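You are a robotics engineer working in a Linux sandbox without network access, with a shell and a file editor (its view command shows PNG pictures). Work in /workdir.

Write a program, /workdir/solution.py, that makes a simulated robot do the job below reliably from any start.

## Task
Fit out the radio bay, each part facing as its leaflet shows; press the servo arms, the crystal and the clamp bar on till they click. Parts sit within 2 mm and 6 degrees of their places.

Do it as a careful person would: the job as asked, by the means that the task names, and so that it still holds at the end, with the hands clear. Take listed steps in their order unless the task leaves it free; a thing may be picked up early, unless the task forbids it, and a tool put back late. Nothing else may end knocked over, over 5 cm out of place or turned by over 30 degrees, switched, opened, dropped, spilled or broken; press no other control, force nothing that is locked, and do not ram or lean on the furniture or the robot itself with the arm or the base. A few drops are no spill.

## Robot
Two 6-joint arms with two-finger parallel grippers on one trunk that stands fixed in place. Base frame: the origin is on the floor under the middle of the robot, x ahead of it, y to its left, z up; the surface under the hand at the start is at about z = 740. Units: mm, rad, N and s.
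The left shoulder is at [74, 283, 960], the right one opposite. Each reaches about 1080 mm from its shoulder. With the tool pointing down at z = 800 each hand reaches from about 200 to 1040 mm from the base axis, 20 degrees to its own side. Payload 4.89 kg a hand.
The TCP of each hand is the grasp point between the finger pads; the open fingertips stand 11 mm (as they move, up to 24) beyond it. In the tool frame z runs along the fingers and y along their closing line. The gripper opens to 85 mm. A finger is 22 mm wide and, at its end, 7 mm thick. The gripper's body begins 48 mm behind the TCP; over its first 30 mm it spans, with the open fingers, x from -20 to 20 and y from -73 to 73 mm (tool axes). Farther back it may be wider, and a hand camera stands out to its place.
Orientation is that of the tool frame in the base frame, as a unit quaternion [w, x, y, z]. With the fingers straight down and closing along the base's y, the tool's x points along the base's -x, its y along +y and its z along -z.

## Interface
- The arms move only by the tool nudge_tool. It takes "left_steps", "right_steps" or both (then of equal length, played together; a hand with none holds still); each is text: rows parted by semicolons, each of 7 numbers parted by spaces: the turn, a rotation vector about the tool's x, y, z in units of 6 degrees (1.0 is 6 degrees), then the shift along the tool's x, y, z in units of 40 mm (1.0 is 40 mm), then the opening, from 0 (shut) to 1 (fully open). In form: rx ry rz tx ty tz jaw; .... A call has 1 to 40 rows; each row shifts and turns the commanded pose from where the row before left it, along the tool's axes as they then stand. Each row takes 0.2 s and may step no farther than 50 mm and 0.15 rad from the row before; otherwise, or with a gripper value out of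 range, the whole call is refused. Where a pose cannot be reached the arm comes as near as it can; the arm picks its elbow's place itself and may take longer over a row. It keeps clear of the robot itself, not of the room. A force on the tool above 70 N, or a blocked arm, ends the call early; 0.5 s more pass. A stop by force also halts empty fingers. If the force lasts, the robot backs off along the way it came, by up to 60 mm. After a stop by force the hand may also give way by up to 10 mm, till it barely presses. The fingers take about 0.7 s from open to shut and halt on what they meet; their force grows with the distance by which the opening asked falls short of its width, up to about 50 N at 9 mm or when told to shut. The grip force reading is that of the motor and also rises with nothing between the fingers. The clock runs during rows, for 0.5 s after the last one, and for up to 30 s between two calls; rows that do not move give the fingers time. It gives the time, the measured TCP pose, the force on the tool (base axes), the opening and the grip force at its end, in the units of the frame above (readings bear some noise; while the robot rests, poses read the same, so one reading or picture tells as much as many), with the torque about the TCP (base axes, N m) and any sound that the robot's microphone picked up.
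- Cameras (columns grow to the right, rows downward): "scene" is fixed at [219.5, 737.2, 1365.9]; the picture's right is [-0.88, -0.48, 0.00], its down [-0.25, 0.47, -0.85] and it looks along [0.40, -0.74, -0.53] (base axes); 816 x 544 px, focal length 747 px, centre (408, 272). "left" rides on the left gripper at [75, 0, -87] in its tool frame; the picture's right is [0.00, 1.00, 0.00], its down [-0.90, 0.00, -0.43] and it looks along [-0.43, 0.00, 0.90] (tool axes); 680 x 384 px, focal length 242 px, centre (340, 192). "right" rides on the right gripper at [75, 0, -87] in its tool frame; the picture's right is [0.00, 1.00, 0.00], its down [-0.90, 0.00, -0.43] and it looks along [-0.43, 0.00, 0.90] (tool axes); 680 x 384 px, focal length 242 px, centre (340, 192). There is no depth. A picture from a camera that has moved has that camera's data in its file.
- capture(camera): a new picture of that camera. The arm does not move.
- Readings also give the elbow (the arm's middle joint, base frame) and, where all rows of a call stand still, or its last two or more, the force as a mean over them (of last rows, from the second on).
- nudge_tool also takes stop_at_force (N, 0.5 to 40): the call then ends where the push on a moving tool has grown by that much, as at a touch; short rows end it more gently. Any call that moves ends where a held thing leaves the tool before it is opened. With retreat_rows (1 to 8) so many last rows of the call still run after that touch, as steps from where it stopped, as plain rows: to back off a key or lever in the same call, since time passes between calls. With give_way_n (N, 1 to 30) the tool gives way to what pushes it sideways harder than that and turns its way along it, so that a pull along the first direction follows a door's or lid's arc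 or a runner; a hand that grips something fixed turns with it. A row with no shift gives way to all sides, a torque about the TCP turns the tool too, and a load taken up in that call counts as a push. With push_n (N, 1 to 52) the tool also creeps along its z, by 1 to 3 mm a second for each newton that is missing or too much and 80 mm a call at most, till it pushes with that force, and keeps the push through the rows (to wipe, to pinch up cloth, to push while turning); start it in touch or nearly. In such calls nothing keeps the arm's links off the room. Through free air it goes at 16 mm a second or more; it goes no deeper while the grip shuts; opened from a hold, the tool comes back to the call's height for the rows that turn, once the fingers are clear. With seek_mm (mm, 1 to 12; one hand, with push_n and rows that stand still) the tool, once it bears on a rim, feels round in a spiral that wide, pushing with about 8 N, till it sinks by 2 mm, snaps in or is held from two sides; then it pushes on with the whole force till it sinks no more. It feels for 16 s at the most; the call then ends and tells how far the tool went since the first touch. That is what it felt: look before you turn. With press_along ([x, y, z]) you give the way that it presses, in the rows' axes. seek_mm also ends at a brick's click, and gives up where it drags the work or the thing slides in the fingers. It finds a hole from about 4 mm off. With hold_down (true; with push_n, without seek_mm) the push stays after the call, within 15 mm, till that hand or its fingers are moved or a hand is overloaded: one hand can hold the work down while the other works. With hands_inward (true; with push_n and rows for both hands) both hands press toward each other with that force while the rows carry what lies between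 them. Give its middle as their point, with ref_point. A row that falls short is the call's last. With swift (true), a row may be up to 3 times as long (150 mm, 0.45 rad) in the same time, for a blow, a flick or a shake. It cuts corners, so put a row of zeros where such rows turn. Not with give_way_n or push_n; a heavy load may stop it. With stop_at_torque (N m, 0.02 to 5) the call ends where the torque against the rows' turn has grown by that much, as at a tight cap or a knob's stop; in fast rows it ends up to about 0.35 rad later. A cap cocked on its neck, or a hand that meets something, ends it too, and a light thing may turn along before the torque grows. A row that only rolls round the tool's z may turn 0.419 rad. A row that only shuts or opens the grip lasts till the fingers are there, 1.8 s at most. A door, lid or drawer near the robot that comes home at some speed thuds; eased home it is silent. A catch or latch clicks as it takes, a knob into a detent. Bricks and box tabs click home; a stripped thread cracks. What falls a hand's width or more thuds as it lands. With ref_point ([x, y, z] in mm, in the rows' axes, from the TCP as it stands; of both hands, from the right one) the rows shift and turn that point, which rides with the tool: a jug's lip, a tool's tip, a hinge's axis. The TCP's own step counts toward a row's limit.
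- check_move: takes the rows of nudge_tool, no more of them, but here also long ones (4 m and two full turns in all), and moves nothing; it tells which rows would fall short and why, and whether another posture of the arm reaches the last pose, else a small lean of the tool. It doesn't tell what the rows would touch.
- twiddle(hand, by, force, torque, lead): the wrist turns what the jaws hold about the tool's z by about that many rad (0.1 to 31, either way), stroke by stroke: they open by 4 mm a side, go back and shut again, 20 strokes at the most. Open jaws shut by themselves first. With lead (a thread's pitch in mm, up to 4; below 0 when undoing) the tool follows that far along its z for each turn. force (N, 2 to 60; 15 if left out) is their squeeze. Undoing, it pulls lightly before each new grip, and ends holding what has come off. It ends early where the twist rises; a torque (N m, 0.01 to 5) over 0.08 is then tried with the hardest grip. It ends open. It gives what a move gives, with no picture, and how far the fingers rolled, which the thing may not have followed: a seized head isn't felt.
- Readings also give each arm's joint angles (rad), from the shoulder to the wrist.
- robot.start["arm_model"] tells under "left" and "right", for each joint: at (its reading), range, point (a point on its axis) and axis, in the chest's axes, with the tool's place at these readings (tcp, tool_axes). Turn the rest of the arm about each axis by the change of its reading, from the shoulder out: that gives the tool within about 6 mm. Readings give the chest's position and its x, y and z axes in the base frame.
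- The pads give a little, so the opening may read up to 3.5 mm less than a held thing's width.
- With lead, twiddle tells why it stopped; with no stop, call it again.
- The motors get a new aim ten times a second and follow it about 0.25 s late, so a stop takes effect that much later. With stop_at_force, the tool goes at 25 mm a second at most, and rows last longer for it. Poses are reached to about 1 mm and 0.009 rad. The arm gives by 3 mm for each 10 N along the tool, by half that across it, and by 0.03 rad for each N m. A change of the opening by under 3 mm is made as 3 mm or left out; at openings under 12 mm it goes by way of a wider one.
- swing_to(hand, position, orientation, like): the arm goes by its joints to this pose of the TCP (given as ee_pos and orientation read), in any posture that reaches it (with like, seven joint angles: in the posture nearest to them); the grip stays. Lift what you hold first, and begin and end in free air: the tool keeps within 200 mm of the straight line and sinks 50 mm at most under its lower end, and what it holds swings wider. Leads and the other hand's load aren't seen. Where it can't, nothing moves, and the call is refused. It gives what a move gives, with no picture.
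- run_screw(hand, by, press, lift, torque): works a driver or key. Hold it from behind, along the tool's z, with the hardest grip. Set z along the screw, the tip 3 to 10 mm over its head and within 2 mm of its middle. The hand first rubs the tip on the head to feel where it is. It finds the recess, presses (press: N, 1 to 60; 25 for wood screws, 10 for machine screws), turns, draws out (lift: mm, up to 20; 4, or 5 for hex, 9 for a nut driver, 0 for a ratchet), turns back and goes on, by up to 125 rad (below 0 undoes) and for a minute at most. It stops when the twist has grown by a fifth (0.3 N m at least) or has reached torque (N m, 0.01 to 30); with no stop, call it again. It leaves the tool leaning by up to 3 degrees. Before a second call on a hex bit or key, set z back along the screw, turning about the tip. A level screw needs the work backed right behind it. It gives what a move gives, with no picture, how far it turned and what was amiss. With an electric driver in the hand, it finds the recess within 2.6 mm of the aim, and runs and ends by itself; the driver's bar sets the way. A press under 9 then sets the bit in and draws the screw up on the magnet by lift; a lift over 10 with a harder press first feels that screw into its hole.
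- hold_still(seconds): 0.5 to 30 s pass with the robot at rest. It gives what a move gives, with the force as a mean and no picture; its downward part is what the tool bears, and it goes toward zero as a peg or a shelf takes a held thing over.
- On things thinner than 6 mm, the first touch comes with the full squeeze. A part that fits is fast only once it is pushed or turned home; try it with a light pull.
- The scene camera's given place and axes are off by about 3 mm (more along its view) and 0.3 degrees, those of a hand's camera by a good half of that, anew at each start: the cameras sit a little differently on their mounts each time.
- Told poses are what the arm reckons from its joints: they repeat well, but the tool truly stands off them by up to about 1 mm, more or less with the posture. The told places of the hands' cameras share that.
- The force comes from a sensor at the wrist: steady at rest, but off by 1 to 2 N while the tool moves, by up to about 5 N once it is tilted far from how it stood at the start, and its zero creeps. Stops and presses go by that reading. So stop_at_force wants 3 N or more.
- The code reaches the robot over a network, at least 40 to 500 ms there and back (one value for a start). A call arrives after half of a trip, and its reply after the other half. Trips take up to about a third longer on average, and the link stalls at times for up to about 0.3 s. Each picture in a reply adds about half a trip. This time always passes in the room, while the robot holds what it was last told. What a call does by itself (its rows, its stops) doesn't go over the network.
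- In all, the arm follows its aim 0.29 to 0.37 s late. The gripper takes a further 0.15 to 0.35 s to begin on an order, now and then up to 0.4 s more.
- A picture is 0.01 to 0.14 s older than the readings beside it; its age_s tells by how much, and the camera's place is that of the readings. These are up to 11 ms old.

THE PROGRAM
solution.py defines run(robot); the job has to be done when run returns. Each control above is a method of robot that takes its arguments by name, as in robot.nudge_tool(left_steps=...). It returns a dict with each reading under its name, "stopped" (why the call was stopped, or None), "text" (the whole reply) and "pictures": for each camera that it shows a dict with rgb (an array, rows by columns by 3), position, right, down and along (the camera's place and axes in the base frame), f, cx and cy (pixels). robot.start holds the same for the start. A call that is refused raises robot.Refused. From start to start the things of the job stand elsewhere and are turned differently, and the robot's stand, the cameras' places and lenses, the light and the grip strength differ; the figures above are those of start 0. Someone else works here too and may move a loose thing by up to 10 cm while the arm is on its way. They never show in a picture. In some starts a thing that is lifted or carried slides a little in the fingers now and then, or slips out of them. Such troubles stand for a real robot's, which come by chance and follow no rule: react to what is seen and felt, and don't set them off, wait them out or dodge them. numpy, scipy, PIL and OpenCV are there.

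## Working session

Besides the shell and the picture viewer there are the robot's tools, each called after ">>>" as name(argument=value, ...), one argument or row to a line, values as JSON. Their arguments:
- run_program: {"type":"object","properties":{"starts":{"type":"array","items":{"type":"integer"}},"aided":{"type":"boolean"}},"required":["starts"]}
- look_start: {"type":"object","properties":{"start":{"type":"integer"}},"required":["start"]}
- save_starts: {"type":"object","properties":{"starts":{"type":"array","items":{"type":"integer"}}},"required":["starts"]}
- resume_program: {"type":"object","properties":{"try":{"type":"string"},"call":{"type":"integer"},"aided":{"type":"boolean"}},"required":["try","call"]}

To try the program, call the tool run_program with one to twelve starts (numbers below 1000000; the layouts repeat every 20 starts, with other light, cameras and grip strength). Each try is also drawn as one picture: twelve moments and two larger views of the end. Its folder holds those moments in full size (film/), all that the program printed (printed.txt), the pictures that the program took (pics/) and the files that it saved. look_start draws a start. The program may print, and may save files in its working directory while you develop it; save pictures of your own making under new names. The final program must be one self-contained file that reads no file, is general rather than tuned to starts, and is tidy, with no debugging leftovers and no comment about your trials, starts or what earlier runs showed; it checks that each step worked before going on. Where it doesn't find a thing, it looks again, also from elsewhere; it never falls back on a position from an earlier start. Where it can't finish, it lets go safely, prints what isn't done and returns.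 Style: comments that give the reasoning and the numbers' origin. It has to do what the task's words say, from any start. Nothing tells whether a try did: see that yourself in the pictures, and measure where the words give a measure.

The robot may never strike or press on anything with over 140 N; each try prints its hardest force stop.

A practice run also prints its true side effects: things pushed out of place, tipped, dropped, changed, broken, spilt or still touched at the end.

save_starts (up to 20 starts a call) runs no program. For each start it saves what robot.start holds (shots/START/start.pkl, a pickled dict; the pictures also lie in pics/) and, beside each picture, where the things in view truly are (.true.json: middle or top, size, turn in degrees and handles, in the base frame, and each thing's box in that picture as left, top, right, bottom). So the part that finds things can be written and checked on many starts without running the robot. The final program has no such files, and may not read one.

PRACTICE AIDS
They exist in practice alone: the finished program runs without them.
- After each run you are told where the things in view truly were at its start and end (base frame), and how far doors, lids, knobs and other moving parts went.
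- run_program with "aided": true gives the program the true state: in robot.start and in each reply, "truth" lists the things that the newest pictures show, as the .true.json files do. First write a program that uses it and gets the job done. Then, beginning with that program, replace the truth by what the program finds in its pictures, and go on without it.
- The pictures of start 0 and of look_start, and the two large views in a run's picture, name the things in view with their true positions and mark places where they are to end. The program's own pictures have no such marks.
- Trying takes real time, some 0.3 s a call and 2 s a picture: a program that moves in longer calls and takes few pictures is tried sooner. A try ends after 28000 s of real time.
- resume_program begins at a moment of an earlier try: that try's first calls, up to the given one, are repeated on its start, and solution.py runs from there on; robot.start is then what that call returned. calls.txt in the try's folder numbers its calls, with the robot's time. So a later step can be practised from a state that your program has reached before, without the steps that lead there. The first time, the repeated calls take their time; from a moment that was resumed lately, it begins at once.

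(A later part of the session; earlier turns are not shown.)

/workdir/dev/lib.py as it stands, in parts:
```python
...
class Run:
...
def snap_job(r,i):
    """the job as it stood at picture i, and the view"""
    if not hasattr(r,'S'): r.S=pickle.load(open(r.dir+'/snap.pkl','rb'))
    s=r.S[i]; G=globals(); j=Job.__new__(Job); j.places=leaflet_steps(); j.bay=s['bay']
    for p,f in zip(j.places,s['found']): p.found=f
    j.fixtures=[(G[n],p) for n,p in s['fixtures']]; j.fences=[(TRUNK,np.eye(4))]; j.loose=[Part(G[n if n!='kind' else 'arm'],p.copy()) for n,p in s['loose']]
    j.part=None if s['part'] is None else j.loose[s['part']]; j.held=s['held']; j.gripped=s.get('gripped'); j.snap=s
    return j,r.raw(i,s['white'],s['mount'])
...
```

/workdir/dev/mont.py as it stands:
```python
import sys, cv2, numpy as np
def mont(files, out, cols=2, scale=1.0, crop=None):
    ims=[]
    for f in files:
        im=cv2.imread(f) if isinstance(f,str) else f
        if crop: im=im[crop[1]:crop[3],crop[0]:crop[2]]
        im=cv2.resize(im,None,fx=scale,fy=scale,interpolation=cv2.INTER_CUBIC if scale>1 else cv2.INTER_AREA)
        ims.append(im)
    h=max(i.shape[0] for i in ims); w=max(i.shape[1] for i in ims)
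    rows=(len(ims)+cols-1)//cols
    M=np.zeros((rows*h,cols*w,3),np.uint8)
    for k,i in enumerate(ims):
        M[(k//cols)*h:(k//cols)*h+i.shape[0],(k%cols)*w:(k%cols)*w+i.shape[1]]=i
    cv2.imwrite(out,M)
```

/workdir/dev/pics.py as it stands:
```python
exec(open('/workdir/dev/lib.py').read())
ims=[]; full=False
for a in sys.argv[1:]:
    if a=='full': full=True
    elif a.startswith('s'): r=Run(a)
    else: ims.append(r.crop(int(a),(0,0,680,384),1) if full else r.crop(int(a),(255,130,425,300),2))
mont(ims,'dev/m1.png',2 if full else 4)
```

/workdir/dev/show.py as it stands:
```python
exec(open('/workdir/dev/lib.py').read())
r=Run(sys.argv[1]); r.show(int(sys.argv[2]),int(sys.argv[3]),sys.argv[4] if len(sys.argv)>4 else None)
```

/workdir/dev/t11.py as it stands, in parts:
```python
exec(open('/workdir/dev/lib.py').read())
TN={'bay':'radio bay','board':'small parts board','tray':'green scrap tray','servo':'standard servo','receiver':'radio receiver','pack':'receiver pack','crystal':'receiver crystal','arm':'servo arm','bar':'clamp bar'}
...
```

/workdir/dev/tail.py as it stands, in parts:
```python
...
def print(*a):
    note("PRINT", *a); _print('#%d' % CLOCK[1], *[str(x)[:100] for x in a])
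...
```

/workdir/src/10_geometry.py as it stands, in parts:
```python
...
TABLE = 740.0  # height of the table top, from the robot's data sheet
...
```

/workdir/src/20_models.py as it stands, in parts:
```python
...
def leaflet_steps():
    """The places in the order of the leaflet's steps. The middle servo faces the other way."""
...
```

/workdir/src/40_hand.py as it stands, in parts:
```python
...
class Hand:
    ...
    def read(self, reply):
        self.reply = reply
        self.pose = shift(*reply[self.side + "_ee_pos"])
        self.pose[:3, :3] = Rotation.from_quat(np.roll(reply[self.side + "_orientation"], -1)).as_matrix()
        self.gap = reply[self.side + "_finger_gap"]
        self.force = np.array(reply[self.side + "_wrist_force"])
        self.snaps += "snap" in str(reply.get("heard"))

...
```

>>> run_program(
  starts=[202,207,204,211,212,213],
  aided=true,
)

```text
start 202: the simulator could not run this start; take another

start 207: the program ran to its end; ended at 602 s after 323 calls; force stops 0; side effects: none; picture: runs/014_start207/film.png
truly, at the start (base frame, mm): radio bay middle [770.0, 20.0, 781.0], turned -90.0 degrees; standard servo middle [508.0, 219.0, 762.0], turned -91.0 degrees; standard servo middle [826.0, 256.0, 762.0], turned 143.0 degrees; standard servo middle [860.0, 97.0, 762.0], turned 7.0 degrees; radio receiver middle [608.0, -150.0, 750.0], turned -75.0 degrees; receiver pack middle [483.0, -7.0, 754.0], turned 68.0 degrees; servo arm middle [610.0, 105.0, 765.0], turned -90.0 degrees; servo arm middle [610.0, 70.0, 765.0], turned -90.0 degrees; servo arm middle [610.0, 35.0, 765.0], turned -90.0 degrees; receiver crystal middle [688.0, 49.0, 743.0], turned 152.0 degrees; clamp bar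 middle [610.0, -60.0, 762.0], turned -90.0 degrees; small parts board middle [610.0, 22.0, 752.0], turned -90.0 degrees; green scrap tray middle [700.0, -360.0, 757.0], turned -90.0 degrees
truly, at the end (base frame, mm): radio bay middle [770.0, 20.0, 781.0], turned -90.0 degrees; standard servo middle [770.0, 8.0, 779.0], turned -90.0 degrees; standard servo middle [770.0, -37.0, 779.0], turned 90.0 degrees; standard servo middle [770.0, -82.0, 779.0], turned -90.0 degrees; radio receiver middle [771.0, 57.0, 792.0], turned -90.0 degrees; receiver pack middle [770.0, 117.0, 796.0], turned 90.0 degrees; servo arm middle [780.0, 8.0, 802.0], turned -90.0 degrees; servo arm middle [760.0, -37.0, 802.0], turned -90.0 degrees; servo arm middle [780.0, -82.0, 802.0], turned -89.0 degrees; receiver crystal middle [759.0, 57.0, 805.0], turned 90.0 degrees; clamp bar middle [770.0, 117.0, 816.0], turned -90.0 degrees; spinner cone middle [740.0, -590.0, 894.0], turned -90.0 degrees; broken propeller middle [740.0, -583.0, 859.0], turned -90.0 degrees; drive plate middle [740.0, -590.0, 850.0], turned -90.0 degrees; green scrap tray middle [700.0, -360.0, 757.0], turned -90.0 degrees; motor test stand middle [740.0, -590.0, 818.0], turned -90.0 degrees
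#212 Trouble with a crystal: the left hand was stopped: stopped in row 7 (left hand): the held thing left
#322 Not done: servo arm

start 204: the program ran to its end; ended at 772 s after 366 calls; force stops 0; side effects: none; picture: runs/014_start204/film.png
truly, at the start (base frame, mm): radio bay middle [713.0, -64.0, 781.0], turned -92.0 degrees; standard servo middle [673.0, 241.0, 762.0], turned 23.0 degrees; standard servo middle [669.0, 128.0, 762.0], turned -116.0 degrees; standard servo middle [876.0, 182.0, 762.0], turned 89.0 degrees; radio receiver middle [551.0, -328.0, 750.0], turned 78.0 degrees; receiver pack middle [556.0, -255.0, 754.0], turned -1.0 degrees; servo arm middle [513.0, -3.0, 765.0], turned -69.0 degrees; servo arm middle [526.0, -35.0, 765.0], turned -69.0 degrees; servo arm middle [538.0, -68.0, 765.0], turned -69.0 degrees; receiver crystal middle [635.0, -364.0, 743.0], turned 141.0 degrees; clamp bar middle [573.0, -156.0, 762.0], turned -69.0 degrees; green scrap tray middle [650.0, -460.0, 757.0], turned -90.0 degrees; small parts board middle [543.0, -80.0, 752.0], turned -69.0 degrees; spinner cone middle [690.0, -690.0, 894.0], turned -90.0 degrees; broken propeller middle [690.0, -683.0, 859.0], turned -90.0 degrees; drive plate middle [690.0, -690.0, 850.0], turned -90.0 degrees
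truly, at the end (base frame, mm): radio bay middle [713.0, -64.0, 781.0], turned -92.0 degrees; standard servo middle [713.0, -75.0, 779.0], turned -92.0 degrees; standard servo middle [711.0, -121.0, 779.0], turned 88.0 degrees; standard servo middle [709.0, -165.0, 779.0], turned -92.0 degrees; radio receiver middle [715.0, -25.0, 792.0], turned -92.0 degrees; receiver pack middle [718.0, 33.0, 796.0], turned 87.0 degrees; servo arm middle [723.0, -76.0, 802.0], turned -90.0 degrees; servo arm middle [701.0, -120.0, 802.0], turned -93.0 degrees; servo arm middle [719.0, -166.0, 802.0], turned -88.0 degrees; receiver crystal middle [703.0, -25.0, 805.0], turned 88.0 degrees; clamp bar middle [717.0, 33.0, 816.0], turned -92.0 degrees; green scrap tray middle [650.0, -460.0, 757.0], turned -90.0 degrees; spinner cone middle [690.0, -690.0, 894.0], turned -90.0 degrees; folded blue t-shirt middle [620.0, 643.0, 771.0], turned -89.0 degrees; broken propeller middle [690.0, -683.0, 859.0], turned -90.0 degrees; drive plate middle [690.0, -690.0, 850.0], turned -90.0 degrees
#176 Trouble with a servo arm: the servo arm isn't home.
#234 Trouble with a receiver: the receiver isn't where it was.
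#365 The radio bay is fitted out.

start 211: the program ran to its end; ended at 489 s after 247 calls; force stops 0; side effects: none; picture: runs/014_start211/film.png
truly, at the start (base frame, mm): radio bay middle [788.0, 19.0, 781.0], turned -92.0 degrees; standard servo middle [733.0, 255.0, 762.0], turned -166.0 degrees; standard servo middle [651.0, 215.0, 762.0], turned 5.0 degrees; standard servo middle [508.0, 127.0, 762.0], turned -59.0 degrees; radio receiver middle [708.0, -209.0, 750.0], turned 75.0 degrees; receiver pack middle [639.0, -318.0, 754.0], turned -119.0 degrees; servo arm middle [594.0, 44.0, 765.0], turned -109.0 degrees; servo arm middle [583.0, 11.0, 765.0], turned -109.0 degrees; servo arm middle [572.0, -22.0, 765.0], turned -109.0 degrees; receiver crystal middle [683.0, -2.0, 743.0], turned -81.0 degrees; clamp bar middle [542.0, -112.0, 762.0], turned -109.0 degrees; small parts board middle [568.0, -34.0, 752.0], turned -109.0 degrees; green scrap tray middle [700.0, -460.0, 757.0], turned -90.0 degrees
truly, at the end (base frame, mm): radio bay middle [788.0, 19.0, 781.0], turned -92.0 degrees; standard servo middle [786.0, -38.0, 779.0], turned 87.0 degrees; standard servo middle [788.0, 7.0, 779.0], turned -92.0 degrees; standard servo middle [785.0, -83.0, 779.0], turned -92.0 degrees; radio receiver middle [790.0, 56.0, 792.0], turned -92.0 degrees; receiver pack middle [792.0, 115.0, 796.0], turned 88.0 degrees; servo arm middle [798.0, 7.0, 802.0], turned -92.0 degrees; servo arm middle [776.0, -38.0, 802.0], turned -92.0 degrees; servo arm middle [795.0, -84.0, 802.0], turned -92.0 degrees; receiver crystal middle [778.0, 57.0, 805.0], turned -92.0 degrees; clamp bar middle [792.0, 116.0, 816.0], turned -92.0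 degrees; green scrap tray middle [700.0, -460.0, 757.0], turned -90.0 degrees; folded blue t-shirt middle [670.0, 643.0, 771.0], turned -89.0 degrees; broken propeller middle [740.0, -683.0, 859.0], turned -90.0 degrees; folded blue t-shirt middle [673.0, 647.0, 750.0], turned -91.0 degrees
#246 The radio bay is fitted out.

start 212: the program ran to its end; ended at 824 s after 429 calls; force stops 0; side effects: none; picture: runs/014_start212/film.png
truly, at the start (base frame, mm): radio bay middle [647.0, -104.0, 781.0], turned -93.0 degrees; standard servo middle [556.0, 220.0, 762.0], turned 83.0 degrees; standard servo middle [637.0, 231.0, 762.0], turned -100.0 degrees; standard servo middle [571.0, 137.0, 762.0], turned -97.0 degrees; radio receiver middle [440.0, -218.0, 750.0], turned -148.0 degrees; receiver pack middle [501.0, -86.0, 754.0], turned -39.0 degrees; servo arm middle [461.0, 163.0, 765.0], turned -84.0 degrees; servo arm middle [465.0, 128.0, 765.0], turned -84.0 degrees; servo arm middle [469.0, 93.0, 765.0], turned -84.0 degrees; receiver crystal middle [504.0, 138.0, 751.0], turned -101.0 degrees; clamp bar middle [479.0, -1.0, 762.0], turned -84.0 degrees; small parts board middle [470.0, 81.0, 752.0], turned -84.0 degrees; green scrap tray middle [600.0, -360.0, 757.0], turned -90.0 degrees
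truly, at the end (base frame, mm): radio bay middle [647.0, -104.0, 781.0], turned -93.0 degrees; standard servo middle [643.0, -206.0, 779.0], turned -93.0 degrees; standard servo middle [645.0, -161.0, 779.0], turned 87.0 degrees; standard servo middle [647.0, -116.0, 779.0], turned -93.0 degrees; radio receiver middle [649.0, -67.0, 792.0], turned -93.0 degrees; receiver pack middle [651.0, -7.0, 796.0], turned -93.0 degrees; servo arm middle [657.0, -117.0, 802.0], turned -93.0 degrees; servo arm middle [635.0, -160.0, 802.0], turned -93.0 degrees; servo arm middle [653.0, -207.0, 802.0], turned -93.0 degrees; receiver crystal middle [637.0, -66.0, 805.0], turned -93.0 degrees; clamp bar middle [651.0, -7.0, 816.0], turned -93.0 degrees; broken propeller middle [640.0, -583.0, 859.0], turned -90.0 degrees; green scrap tray middle [600.0, -360.0, 757.0], turned -90.0 degrees; motor test stand middle [640.0, -590.0, 818.0], turned -90.0 degrees
#41 Trouble with a servo: the right hand was stopped: stopped in row 6 (right hand): the held thing left
#221 Trouble with a crystal: the fingers have missed the crystal.
#243 Trouble with a crystal: the fingers have missed the crystal.
#290 Trouble with a crystal: the left hand was stopped: stopped in row 9 (left hand): the held thing left
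#428 The radio bay is fitted out.

start 213: the program ran to its end; ended at 508 s after 251 calls; force stops 0; side effects: none; picture: runs/014_start213/film.png
truly, at the start (base frame, mm): radio bay middle [691.0, -54.0, 781.0], turned -95.0 degrees; standard servo middle [832.0, 221.0, 762.0], turned 69.0 degrees; standard servo middle [545.0, 187.0, 762.0], turned 126.0 degrees; standard servo middle [648.0, 239.0, 762.0], turned 175.0 degrees; radio receiver middle [650.0, -257.0, 750.0], turned 135.0 degrees; receiver pack middle [444.0, -296.0, 754.0], turned 4.0 degrees; servo arm middle [541.0, 15.0, 765.0], turned -92.0 degrees; servo arm middle [540.0, -20.0, 765.0], turned -92.0 degrees; servo arm middle [539.0, -55.0, 765.0], turned -92.0 degrees; receiver crystal middle [545.0, -289.0, 743.0], turned -177.0 degrees; clamp bar middle [536.0, -150.0, 762.0], turned -92.0 degrees; green scrap tray middle [600.0, -410.0, 757.0], turned -90.0 degrees; spinner cone middle [640.0, -640.0, 894.0], turned -90.0 degrees; broken propeller middle [640.0, -633.0, 859.0], turned -90.0 degrees; drive plate middle [640.0, -640.0, 850.0], turned -90.0 degrees; leaflet middle [884.0, -30.0, 873.0], turned -90.0 degrees
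truly, at the end (base frame, mm): radio bay middle [691.0, -54.0, 781.0], turned -95.0 degrees; standard servo middle [682.0, -156.0, 779.0], turned -95.0 degrees; standard servo middle [686.0, -111.0, 779.0], turned 85.0 degrees; standard servo middle [690.0, -66.0, 779.0], turned -95.0 degrees; radio receiver middle [695.0, -16.0, 792.0], turned -95.0 degrees; receiver pack middle [700.0, 42.0, 796.0], turned 84.0 degrees; servo arm middle [700.0, -67.0, 802.0], turned -95.0 degrees; servo arm middle [676.0, -110.0, 802.0], turned -96.0 degrees; servo arm middle [692.0, -157.0, 802.0], turned -95.0 degrees; receiver crystal middle [683.0, -15.0, 805.0], turned -95.0 degrees; clamp bar middle [700.0, 42.0, 816.0], turned -95.0 degrees; spinner cone middle [640.0, -640.0, 894.0], turned -90.0 degrees; broken propeller middle [640.0, -633.0, 859.0], turned -90.0 degrees; drive plate middle [640.0, -640.0, 850.0], turned -90.0 degrees; green scrap tray middle [600.0, -410.0, 757.0], turned -90.0 degrees; folded blue t-shirt middle [570.0, 693.0, 771.0], turned -89.0 degrees
#250 The radio bay is fitted out.
```

```bash
cd /workdir; grep -E "place servo arm" runs/014_start207/notes.txt; grep -vE " (bay|sight) " runs/014_start204/notes.txt | awk -F'[# ]' '$2>=88 && $2<=215' | cut -c1-150
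```

```text
#104 201s place servo arm [0.22 0.19] [-0.35 -0.37  0.01  0.18  0.04 -0.68]
#127 240s place servo arm [0.80 0.79] [ 0.25 -0.88  0.    0.33  0.1   0.46]
#151 282s place servo arm [0.77 0.73] [0.34 0.   0.23 0.2  0.16 1.08]
#159 294s place servo arm [0.78 0.73] [ 0.46 -0.48  0.24  0.28  0.3   1.1 ]
#90 217s place servo [0.72 0.28] [ 0.13  0.17 -0.29 -0.93 -0.    0.17]
#90 217s plan servo arm right True 23.40 [512.51  -2.84 759.9 ] [-0. -0. -1.] [0. 0. 0.]
#97 229s held [0.33 0.30 0.30] [0.42 0.04 0.02] [ 0.    0.16 -0.14]
#100 235s held [0.53 0.50 0.51 0.49] [ 0.   -0.03  0.1 ] [-0.    0.05 -0.04]
#102 238s held [0.53 0.49 0.50 0.50] [ 0.01 -0.03  0.2 ] [-0.    0.06 -0.  ]
#105 243s held [0.55 0.51 0.52 0.52] [ 0.01 -0.03  0.09] [-0.    0.07 -0.03]
#105 243s in? [-0.21  0.36  5.76  0.18 -0.06  0.41] [-0.6  0.   1.2]
#107 256s held [0.50 0.46 0.46 0.46] [ 0.02 -0.02  0.15] [ 0.    0.03 -0.21]
#107 256s in? [-0.64 -1.02  2.58 -0.12 -0.9   0.76] [-1.2 -1.1  2.8]
#108 259s pushed 12 [-3.5 -4.2 12.7] 825.30 False
#109 261s pushed 17 [-4.7 -4.7 16.6] 825.20 False
#110 262s pushed 22 [-6.4 -5.7 22.5] 825.10 False
#114 268s place servo arm [0.74 0.71] [-0.37  0.19  0.28  0.23  0.12  2.1 ]
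#118 276s pushed 20 [-4.9 -2.1 20.6] 830.30 False
#119 278s HEARD snap
#119 278s pushed 30 [-7.1 -3.4 29. ] 829.10 True
#122 282s place servo arm [0.75 0.71] [-0.18 -0.35  0.29  0.32  0.28  2.15]
#122 282s plan servo arm right True 23.40 [525.39 -35.28 759.9 ] [-0. -0. -1.] [0. 0. 0.]
#129 293s held [0.38 0.34 0.34] [0.19 0.06 0.01] [-0.    0.21 -0.2 ]
#132 298s held [0.51 0.48 0.49 0.48] [-0.   -0.05  0.09] [-0.01  0.1   0.16]
#134 302s held [0.51 0.49 0.47 0.48] [ 0.02 -0.06  0.02] [-0.    0.04  0.18]
#137 306s held [0.59 0.56 0.56 0.54] [ 0.02 -0.07  0.03] [-0.01  0.05  0.24]
#137 306s in? [-0.01 -0.64  1.78 -0.17 -0.11 -0.23] [-2.8 -0.3  8.9]
#138 309s pushed 12 [-3.4 -0.7 11.3] 825.20 False
#139 310s pushed 17 [-5.  -1.4 17.2] 825.10 False
#140 312s HEARD snap
#140 312s pushed 22 [-8.9 -2.1 21.7] 824.40 True
#144 318s place servo arm [0.76 0.76] [-0.24 -0.48  0.09  0.24  0.03  0.06]
#144 318s plan servo arm right True 23.40 [538.36 -67.66 759.9 ] [-0. -0. -1.] [0. 0. 0.]
#151 329s held [0.32 0.29 0.29] [0.7  0.06 0.03] [ 0.    0.29 -0.31]
#154 334s held [0.48 0.45 0.45 0.45] [ 0.   -0.04  0.06] [-0.    0.07  0.24]
#156 338s held [0.51 0.49 0.48 0.48] [ 0.   -0.04  0.12] [-0.    0.11  0.29]
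#159 342s held [0.46 0.43 0.42 0.43] [-0.01 -0.04  0.15] [-0.01  0.12  0.35]
#159 342s in? [-0.04  0.07  5.69 -0.07  0.27 -0.17] [-1.2 -0.2  2.4]
#161 355s held [0.51 0.48 0.48 0.48] [ 0.   -0.03  0.04] [ 0.    0.11 -0.18]
#161 355s in? [-0.7  -1.26  3.03 -0.7  -0.53  0.63] [-1.1 -0.9  1.7]
#164 359s held [0.50 0.46 0.46 0.46] [-0.02 -0.02  0.06] [-0.    0.11  0.08]
#166 362s held [0.46 0.44 0.43 0.43] [-0.01 -0.03  0.2 ] [0.   0.14 0.01]
#169 366s held [0.50 0.47 0.47 0.47] [ 0.   -0.02  0.13] [ 0.    0.11 -0.02]
#169 366s in? [-0.35 -0.75  2.41  0.01  0.14  0.34] [-1.  -0.4  1.3]
#170 369s pushed 12 [-3.4 -1.1 10.6] 824.80 False
#171 371s pushed 17 [-5.1 -1.3 16.5] 824.80 False
#172 372s pushed 22 [-6.2 -1.7 21.1] 824.70 False
#176 378s place servo arm [0.75 0.72] [-0.23  0.02  0.27  0.18  0.06  9.11]
#176 378s PRINT Trouble with a servo arm: the servo arm isn't home.
#189 399s survey [[clamp bar [573.00 -156.00 758.00] [0.00 0.00 1.00]] [receiver [550.00 -327.00 740.00] [0.00 0.00 1.00]] [pack [556.00 -254.00 740.0
#189 399s plan servo arm right True 23.40 [ 718.59 -163.42  799.49] [-0.02  0.27 -0.96] [0. 0. 0.]
#197 425s held [0.26 0.22 0.25] [-0.26  0.46  0.09] [ 0.02 -0.22  0.95]
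#200 430s held [0.41 0.40 0.36 0.31] [-0.03  0.02  0.18] [-0.    0.06 -0.03]
#202 433s held [0.41 0.41 0.35 0.38] [-0.12  0.03  0.87] [ 0.   0.2 -0.3]
#205 437s held [0.52 0.48 0.10 0.49] [-0.04 -0.24 -0.36] [ 0.04  0.16 -2.26]
#205 437s in? [ 1.02  0.12  6.55 -0.24  0.14  2.22] [-0.7 -0.1  1. ]
#207 456s held [0.48 0.45 0.09 0.45] [-0.   -0.39 -0.01] [ 0.07  0.08 -2.53]
#207 456s in? [-2.2  -1.4   3.9  -0.96 -0.56  1.6 ] [-7.4 -8.8 11.3]
#210 460s held [0.53 0.50 0.13 0.50] [-0.02 -0.41  0.04] [ 0.04  0.13 -2.64]
#212 463s held [0.55 0.52 0.14 0.51] [-0.02 -0.38  0.04] [ 0.04  0.1  -2.53]
#215 468s held [0.58 0.55 0.48 0.55] [-0.01 -0.37 -0.02] [ 0.02  0.11 -2.51]
#215 468s in? [-0.03 -1.02  2.99  0.09  0.06 -0.13] [-0.8 -0.2  1.6]
```

```bash
cd /workdir && cat > dev/t17.py <<'E'
exec(open('/workdir/dev/lib.py').read())
import re
for tag in sys.argv[1:]:
    r=Run(tag); snap_job(r,[k for k,l in enumerate(r.log) if l[0]=='capture'][1]); out={'left':'','right':''}; keys=sorted(r.S)
    for l in r.notes:
        w=l.split()
        if len(w)>3 and w[2] in('in?','lowered'):
            i=int(w[0][1:]); nxt=[k for k in keys if k>i][0]; s=r.S[nxt]; prev=r.S[[k for k in keys if k<=i][-1]]
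            h=float(w[3]) if w[2]=='lowered' else float(re.findall(r'-?\d+\.\d*',l.split('in?')[1])[2])
            P=leaflet_steps(); n=[f is None for f in prev['found']].index(True); p=P[n]
            seat=(s['found'][P.index(p.host)]@p.seat if p.host else p.seat); nom=(p.host.seat@p.seat if p.host else p.seat)[2,3]+TABLE
            dz=(s['bay']@seat)[2,3]-nom; dzb=(s['bay']@(p.host.seat@p.seat if p.host else p.seat))[2,3]-nom
            out[r.log[nxt][1]['camera']]+=' %s %.1f/%.1f/%.1f'%(p.kind.name.split()[-1][:3],h,h+dz-dzb,h+dz)
    for k in out: print(tag[5:],k[0],out[k])
E
python dev/t17.py start203 start206 start208 start209 start210 start207 start204 start211 start212 start213
```

```text
203 l  ser 0.2/0.2/-0.1 ser 0.4/0.4/-0.0 ser -0.1/-0.1/-0.5 arm 1.2/0.8/0.3 arm 1.2/0.7/0.5 cry 0.9/1.3/1.0 pac 0.2/0.2/0.4 bar 1.4/1.4/0.7
203 r  arm 1.3/0.6/0.7 rec 1.2/1.2/1.6
206 l  ser 0.3/0.3/-0.4 ser 0.1/0.1/-0.5 ser 1.1/1.1/-0.1 arm 1.5/1.1/0.5 arm 1.7/1.2/0.5 arm 1.5/1.3/0.5 rec 0.3/0.3/-0.6 cry 1.3/1.5/1.1 pac 1.0/1.0/0.1 bar 1.3/1.3/0.7
206 r 
208 l  arm 1.0/0.5/0.5 cry 0.9/1.3/1.1
208 r  ser 0.7/0.7/-0.5 ser 0.5/0.5/-0.6 ser 1.4/1.4/-0.2 arm 5.4/4.9/3.6 arm 5.4/5.0/3.6 arm 2.0/1.4/-0.0 rec 0.5/0.5/-1.2 pac 5.3/5.3/4.1 bar 3.9/3.9/2.8 bar 1.8/1.8/0.2
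209 l  ser 0.7/0.7/-0.6 ser 0.3/0.3/-0.6 ser 0.5/0.5/-0.6 arm 1.4/1.2/0.3 arm 1.7/1.2/0.4 arm 2.3/1.8/0.5 cry 10.2/10.5/9.2 cry 0.8/1.2/0.3 pac 1.5/1.5/0.5 bar 1.8/1.8/0.5
209 r  rec 0.8/0.8/-0.8
210 l  ser -0.2/-0.2/-0.5 ser 0.3/0.3/-0.1 ser -0.4/-0.4/-0.8 arm 1.4/0.7/0.1 arm 1.5/0.9/0.1 arm 1.3/0.6/0.0
210 r  rec 0.2/0.2/-0.1 cry -2.2/-2.7/-3.6
207 l  ser 1.1/1.1/-0.0 ser 0.3/0.3/-1.0 ser 0.4/0.4/-1.2 arm 5.6/5.1/3.8 arm 3.0/2.5/1.3 arm 4.4/3.9/2.4 arm 2.4/1.9/0.5 cry 2.5/2.5/1.0 pac 7.2/7.2/6.6 pac 1.1/1.1/-0.1 bar 1.1/1.1/0.4
207 r  arm 1.3/1.0/0.5 arm 5.1/4.7/3.8 arm 1.7/1.3/0.8 rec 0.5/0.5/-0.2
204 l  ser 0.7/0.7/-0.5
204 r  ser 0.6/0.6/-1.1 ser 24.3/24.3/22.2 ser 1.1/1.1/-0.5 arm 5.8/5.4/3.8 arm 2.6/2.2/0.5 arm 1.8/1.6/0.2 arm 5.7/5.2/3.5 arm 3.0/2.6/0.6 arm 2.4/1.9/0.1 arm 6.5/6.1/4.3 arm 3.9/3.4/1.5 arm 3.0/2.5/0.6 rec 0.8/0.8/-1.0 cry 2.5/2.3/0.6 pac 1.5/1.5/0.1 bar 2.0/2.0/0.5
211 l  ser 0.2/0.2/-0.3 ser -0.4/-0.4/-0.9 arm 1.1/0.7/0.0 cry 1.2/1.3/0.8 bar 1.2/1.2/0.7
211 r  ser -0.7/-0.7/0.0 arm 0.2/0.1/0.5 arm 0.8/0.3/0.7 rec -0.2/-0.2/0.3 pac 0.4/0.4/0.9
212 l  cry 2.1/2.1/0.4
212 r  ser 0.1/0.1/-0.4 ser -0.2/-0.2/-1.0 ser 0.4/0.4/-0.1 arm 1.2/0.8/0.5 arm 0.9/0.7/0.4 arm 4.4/4.2/4.0 arm 1.1/0.9/0.5 rec 0.1/0.1/-0.4 pac 0.4/0.4/0.1 bar 0.6/0.6/0.4
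213 l  ser -0.1/-0.1/-0.1
213 r  ser -0.1/-0.1/-1.0 ser 0.3/0.3/-0.3 arm 1.2/1.1/0.3 arm 4.5/4.2/3.6 arm 1.7/1.4/1.0 arm 1.2/1.0/0.1 rec -0.2/-0.2/-0.8 cry 1.1/1.1/0.2 pac 6.2/6.2/6.4 pac 0.6/0.6/0.2 bar 0.4/0.4/0.0
```

```bash
cd /workdir && python dev/show.py start212 213 223 crystal | cut -c1-150; python dev/show.py start212 235 262 crystal | cut -c1-150 | grep -v "^[0-9]* [lr] rows [2-9]"; python dev/pics.py start212 216 218 238 240
```

```text
213 look r true [504.0, 138.0, 751.0] yaw -101.0 tilt 90 intool [154.05 196.8  103.51]
       #213 409s bay [0.82] [-0.07 -0.39  0.05 -0.22 -0.    0.02]
       #213 409s place receiver [0.78 0.17] [ 0.12 -0.55 -0.12 -0.61  0.03 -0.25]
       #213 409s plan crystal left True 25.20 [505.35 142.89 740.  ] [ 0.  0. -1.] [0. 0. 0.]
214 r rows 14 {} -> [ 449.3 -450.2 1049.2] F [ 0.2  0.2 -0.1] gap 60.1 
215 l rows 20 {} -> [506.1 142.7 859.4] F [-0.2  0.  -0.2] gap 24.9 
216 look l true [504.0, 138.0, 751.0] yaw -101.0 tilt 90 intool [  5.03   1.08 108.4 ]
       #216 418s sight crystal [0.87 0.82] [ 0.96 -0.06  0.   -0.   -0.   -1.71]
217 l rows 4 {'stop_at_': 8} -> [505.6 141.8 811.9] F [-0.1 -0.2  0.3] gap 24.9 
218 look l true [504.0, 138.0, 751.0] yaw -101.0 tilt 90 intool [ 4.05  0.48 60.9 ]
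       #218 421s sight crystal [0.87 0.82] [ 0.15  0.04 -0.   -0.    0.   -3.22]
219 l rows 4 {'stop_at_': 6} -> [505.3 142.2 776.8] F [-0.3 -0.3  0.7] gap 24.9 
220 l rows 1 {} -> [506.  142.1 778.3] F [-0.4  0.   5.3] gap 0.0 
221 l rows 1 {} -> [506.  142.1 778.3] F [-0.2  0.  -0.1] gap 24.9 
       #221 427s PRINT Trouble with a crystal: the fingers have missed the crystal.
222 l rows 5 {} -> [506.6 142.4 860.2] F [-0.2 -0.2 -0.7] gap 24.9 
235 look r true [500.0, 138.0, 751.0] yaw -92.0 tilt 90 intool [190.82 253.09 170.69]
       #235 449s survey [[clamp bar [479.00 0.00 758.00] [0.00 0.00 1.00]] [pack [502.00 -84.00 740.00] [0.00 0.00 1.00]] [crystal [500.00 128.00 745.
       #235 449s plan crystal left False 20.20 [499.53 128.25 745.48] [ 0.18 -0.33 -0.92] [620. 160. 740.]
236 r rows 11 {} -> [ 449.6 -449.7 1050.7] F [ 0.3  0.5 -0.1] gap 84.7 
238 look l true [500.0, 138.0, 751.0] yaw -92.0 tilt 90 intool [ -0.45  -0.43 122.57]
       #238 467s sight crystal [0.62 0.32] [-0.12 -1.14  0.89  0.85  0.29  0.48]
240 look l true [500.0, 138.0, 751.0] yaw -92.0 tilt 90 intool [-1.82  1.12 64.07]
       #240 471s sight crystal [0.59 0.28] [ 0.1   0.02 -0.19 -1.06 -0.36 -0.6 ]
242 l rows 1 {} -> [494.7 149.6 776.9] F [-0.7  0.8  2.5] gap 0.0 
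243 l rows 1 {} -> [494.7 149.6 776.9] F [-0.7  0.9  2.6] gap 20.0 
       #243 476s PRINT Trouble with a crystal: the fingers have missed the crystal.
245 l rows 18 {} -> [469.1 239.7 984.8] F [ 0.4 -0.2 -0.4] gap 84.7 
246 look l true [506.0, 131.0, 751.0] yaw -99.0 tilt 90 intool [ -35.75 -108.3   234.16]
248 look l true [506.0, 131.0, 751.0] yaw -99.0 tilt 90 intool [ 225.04 -108.53  233.52]
249 l rows 11 {} -> [ 559.4  185.4 1000.5] F [-0.3 -0.9  1.3] gap 84.7 
250 look l true [506.0, 131.0, 751.0] yaw -99.0 tilt 90 intool [186.95 -53.96 173.78]
252 look l true [506.0, 131.0, 751.0] yaw -99.0 tilt 90 intool [-165.54 -204.32  178.06]
254 look l true [506.0, 131.0, 751.0] yaw -99.0 tilt 90 intool [-109.55 -214.53  178.32]
256 look l true [506.0, 131.0, 751.0] yaw -99.0 tilt 90 intool [ -91.62 -345.5   179.95]
257 l rows 15 {} -> [779.9  74.7 959.9] F [-0.3  0.  -0.2] gap 84.7 
258 look l true [506.0, 131.0, 751.0] yaw -99.0 tilt 90 intool [274.54  53.95 208.68]
260 look l true [506.0, 131.0, 751.0] yaw -99.0 tilt 90 intool [  9.35 135.16 177.86]
```

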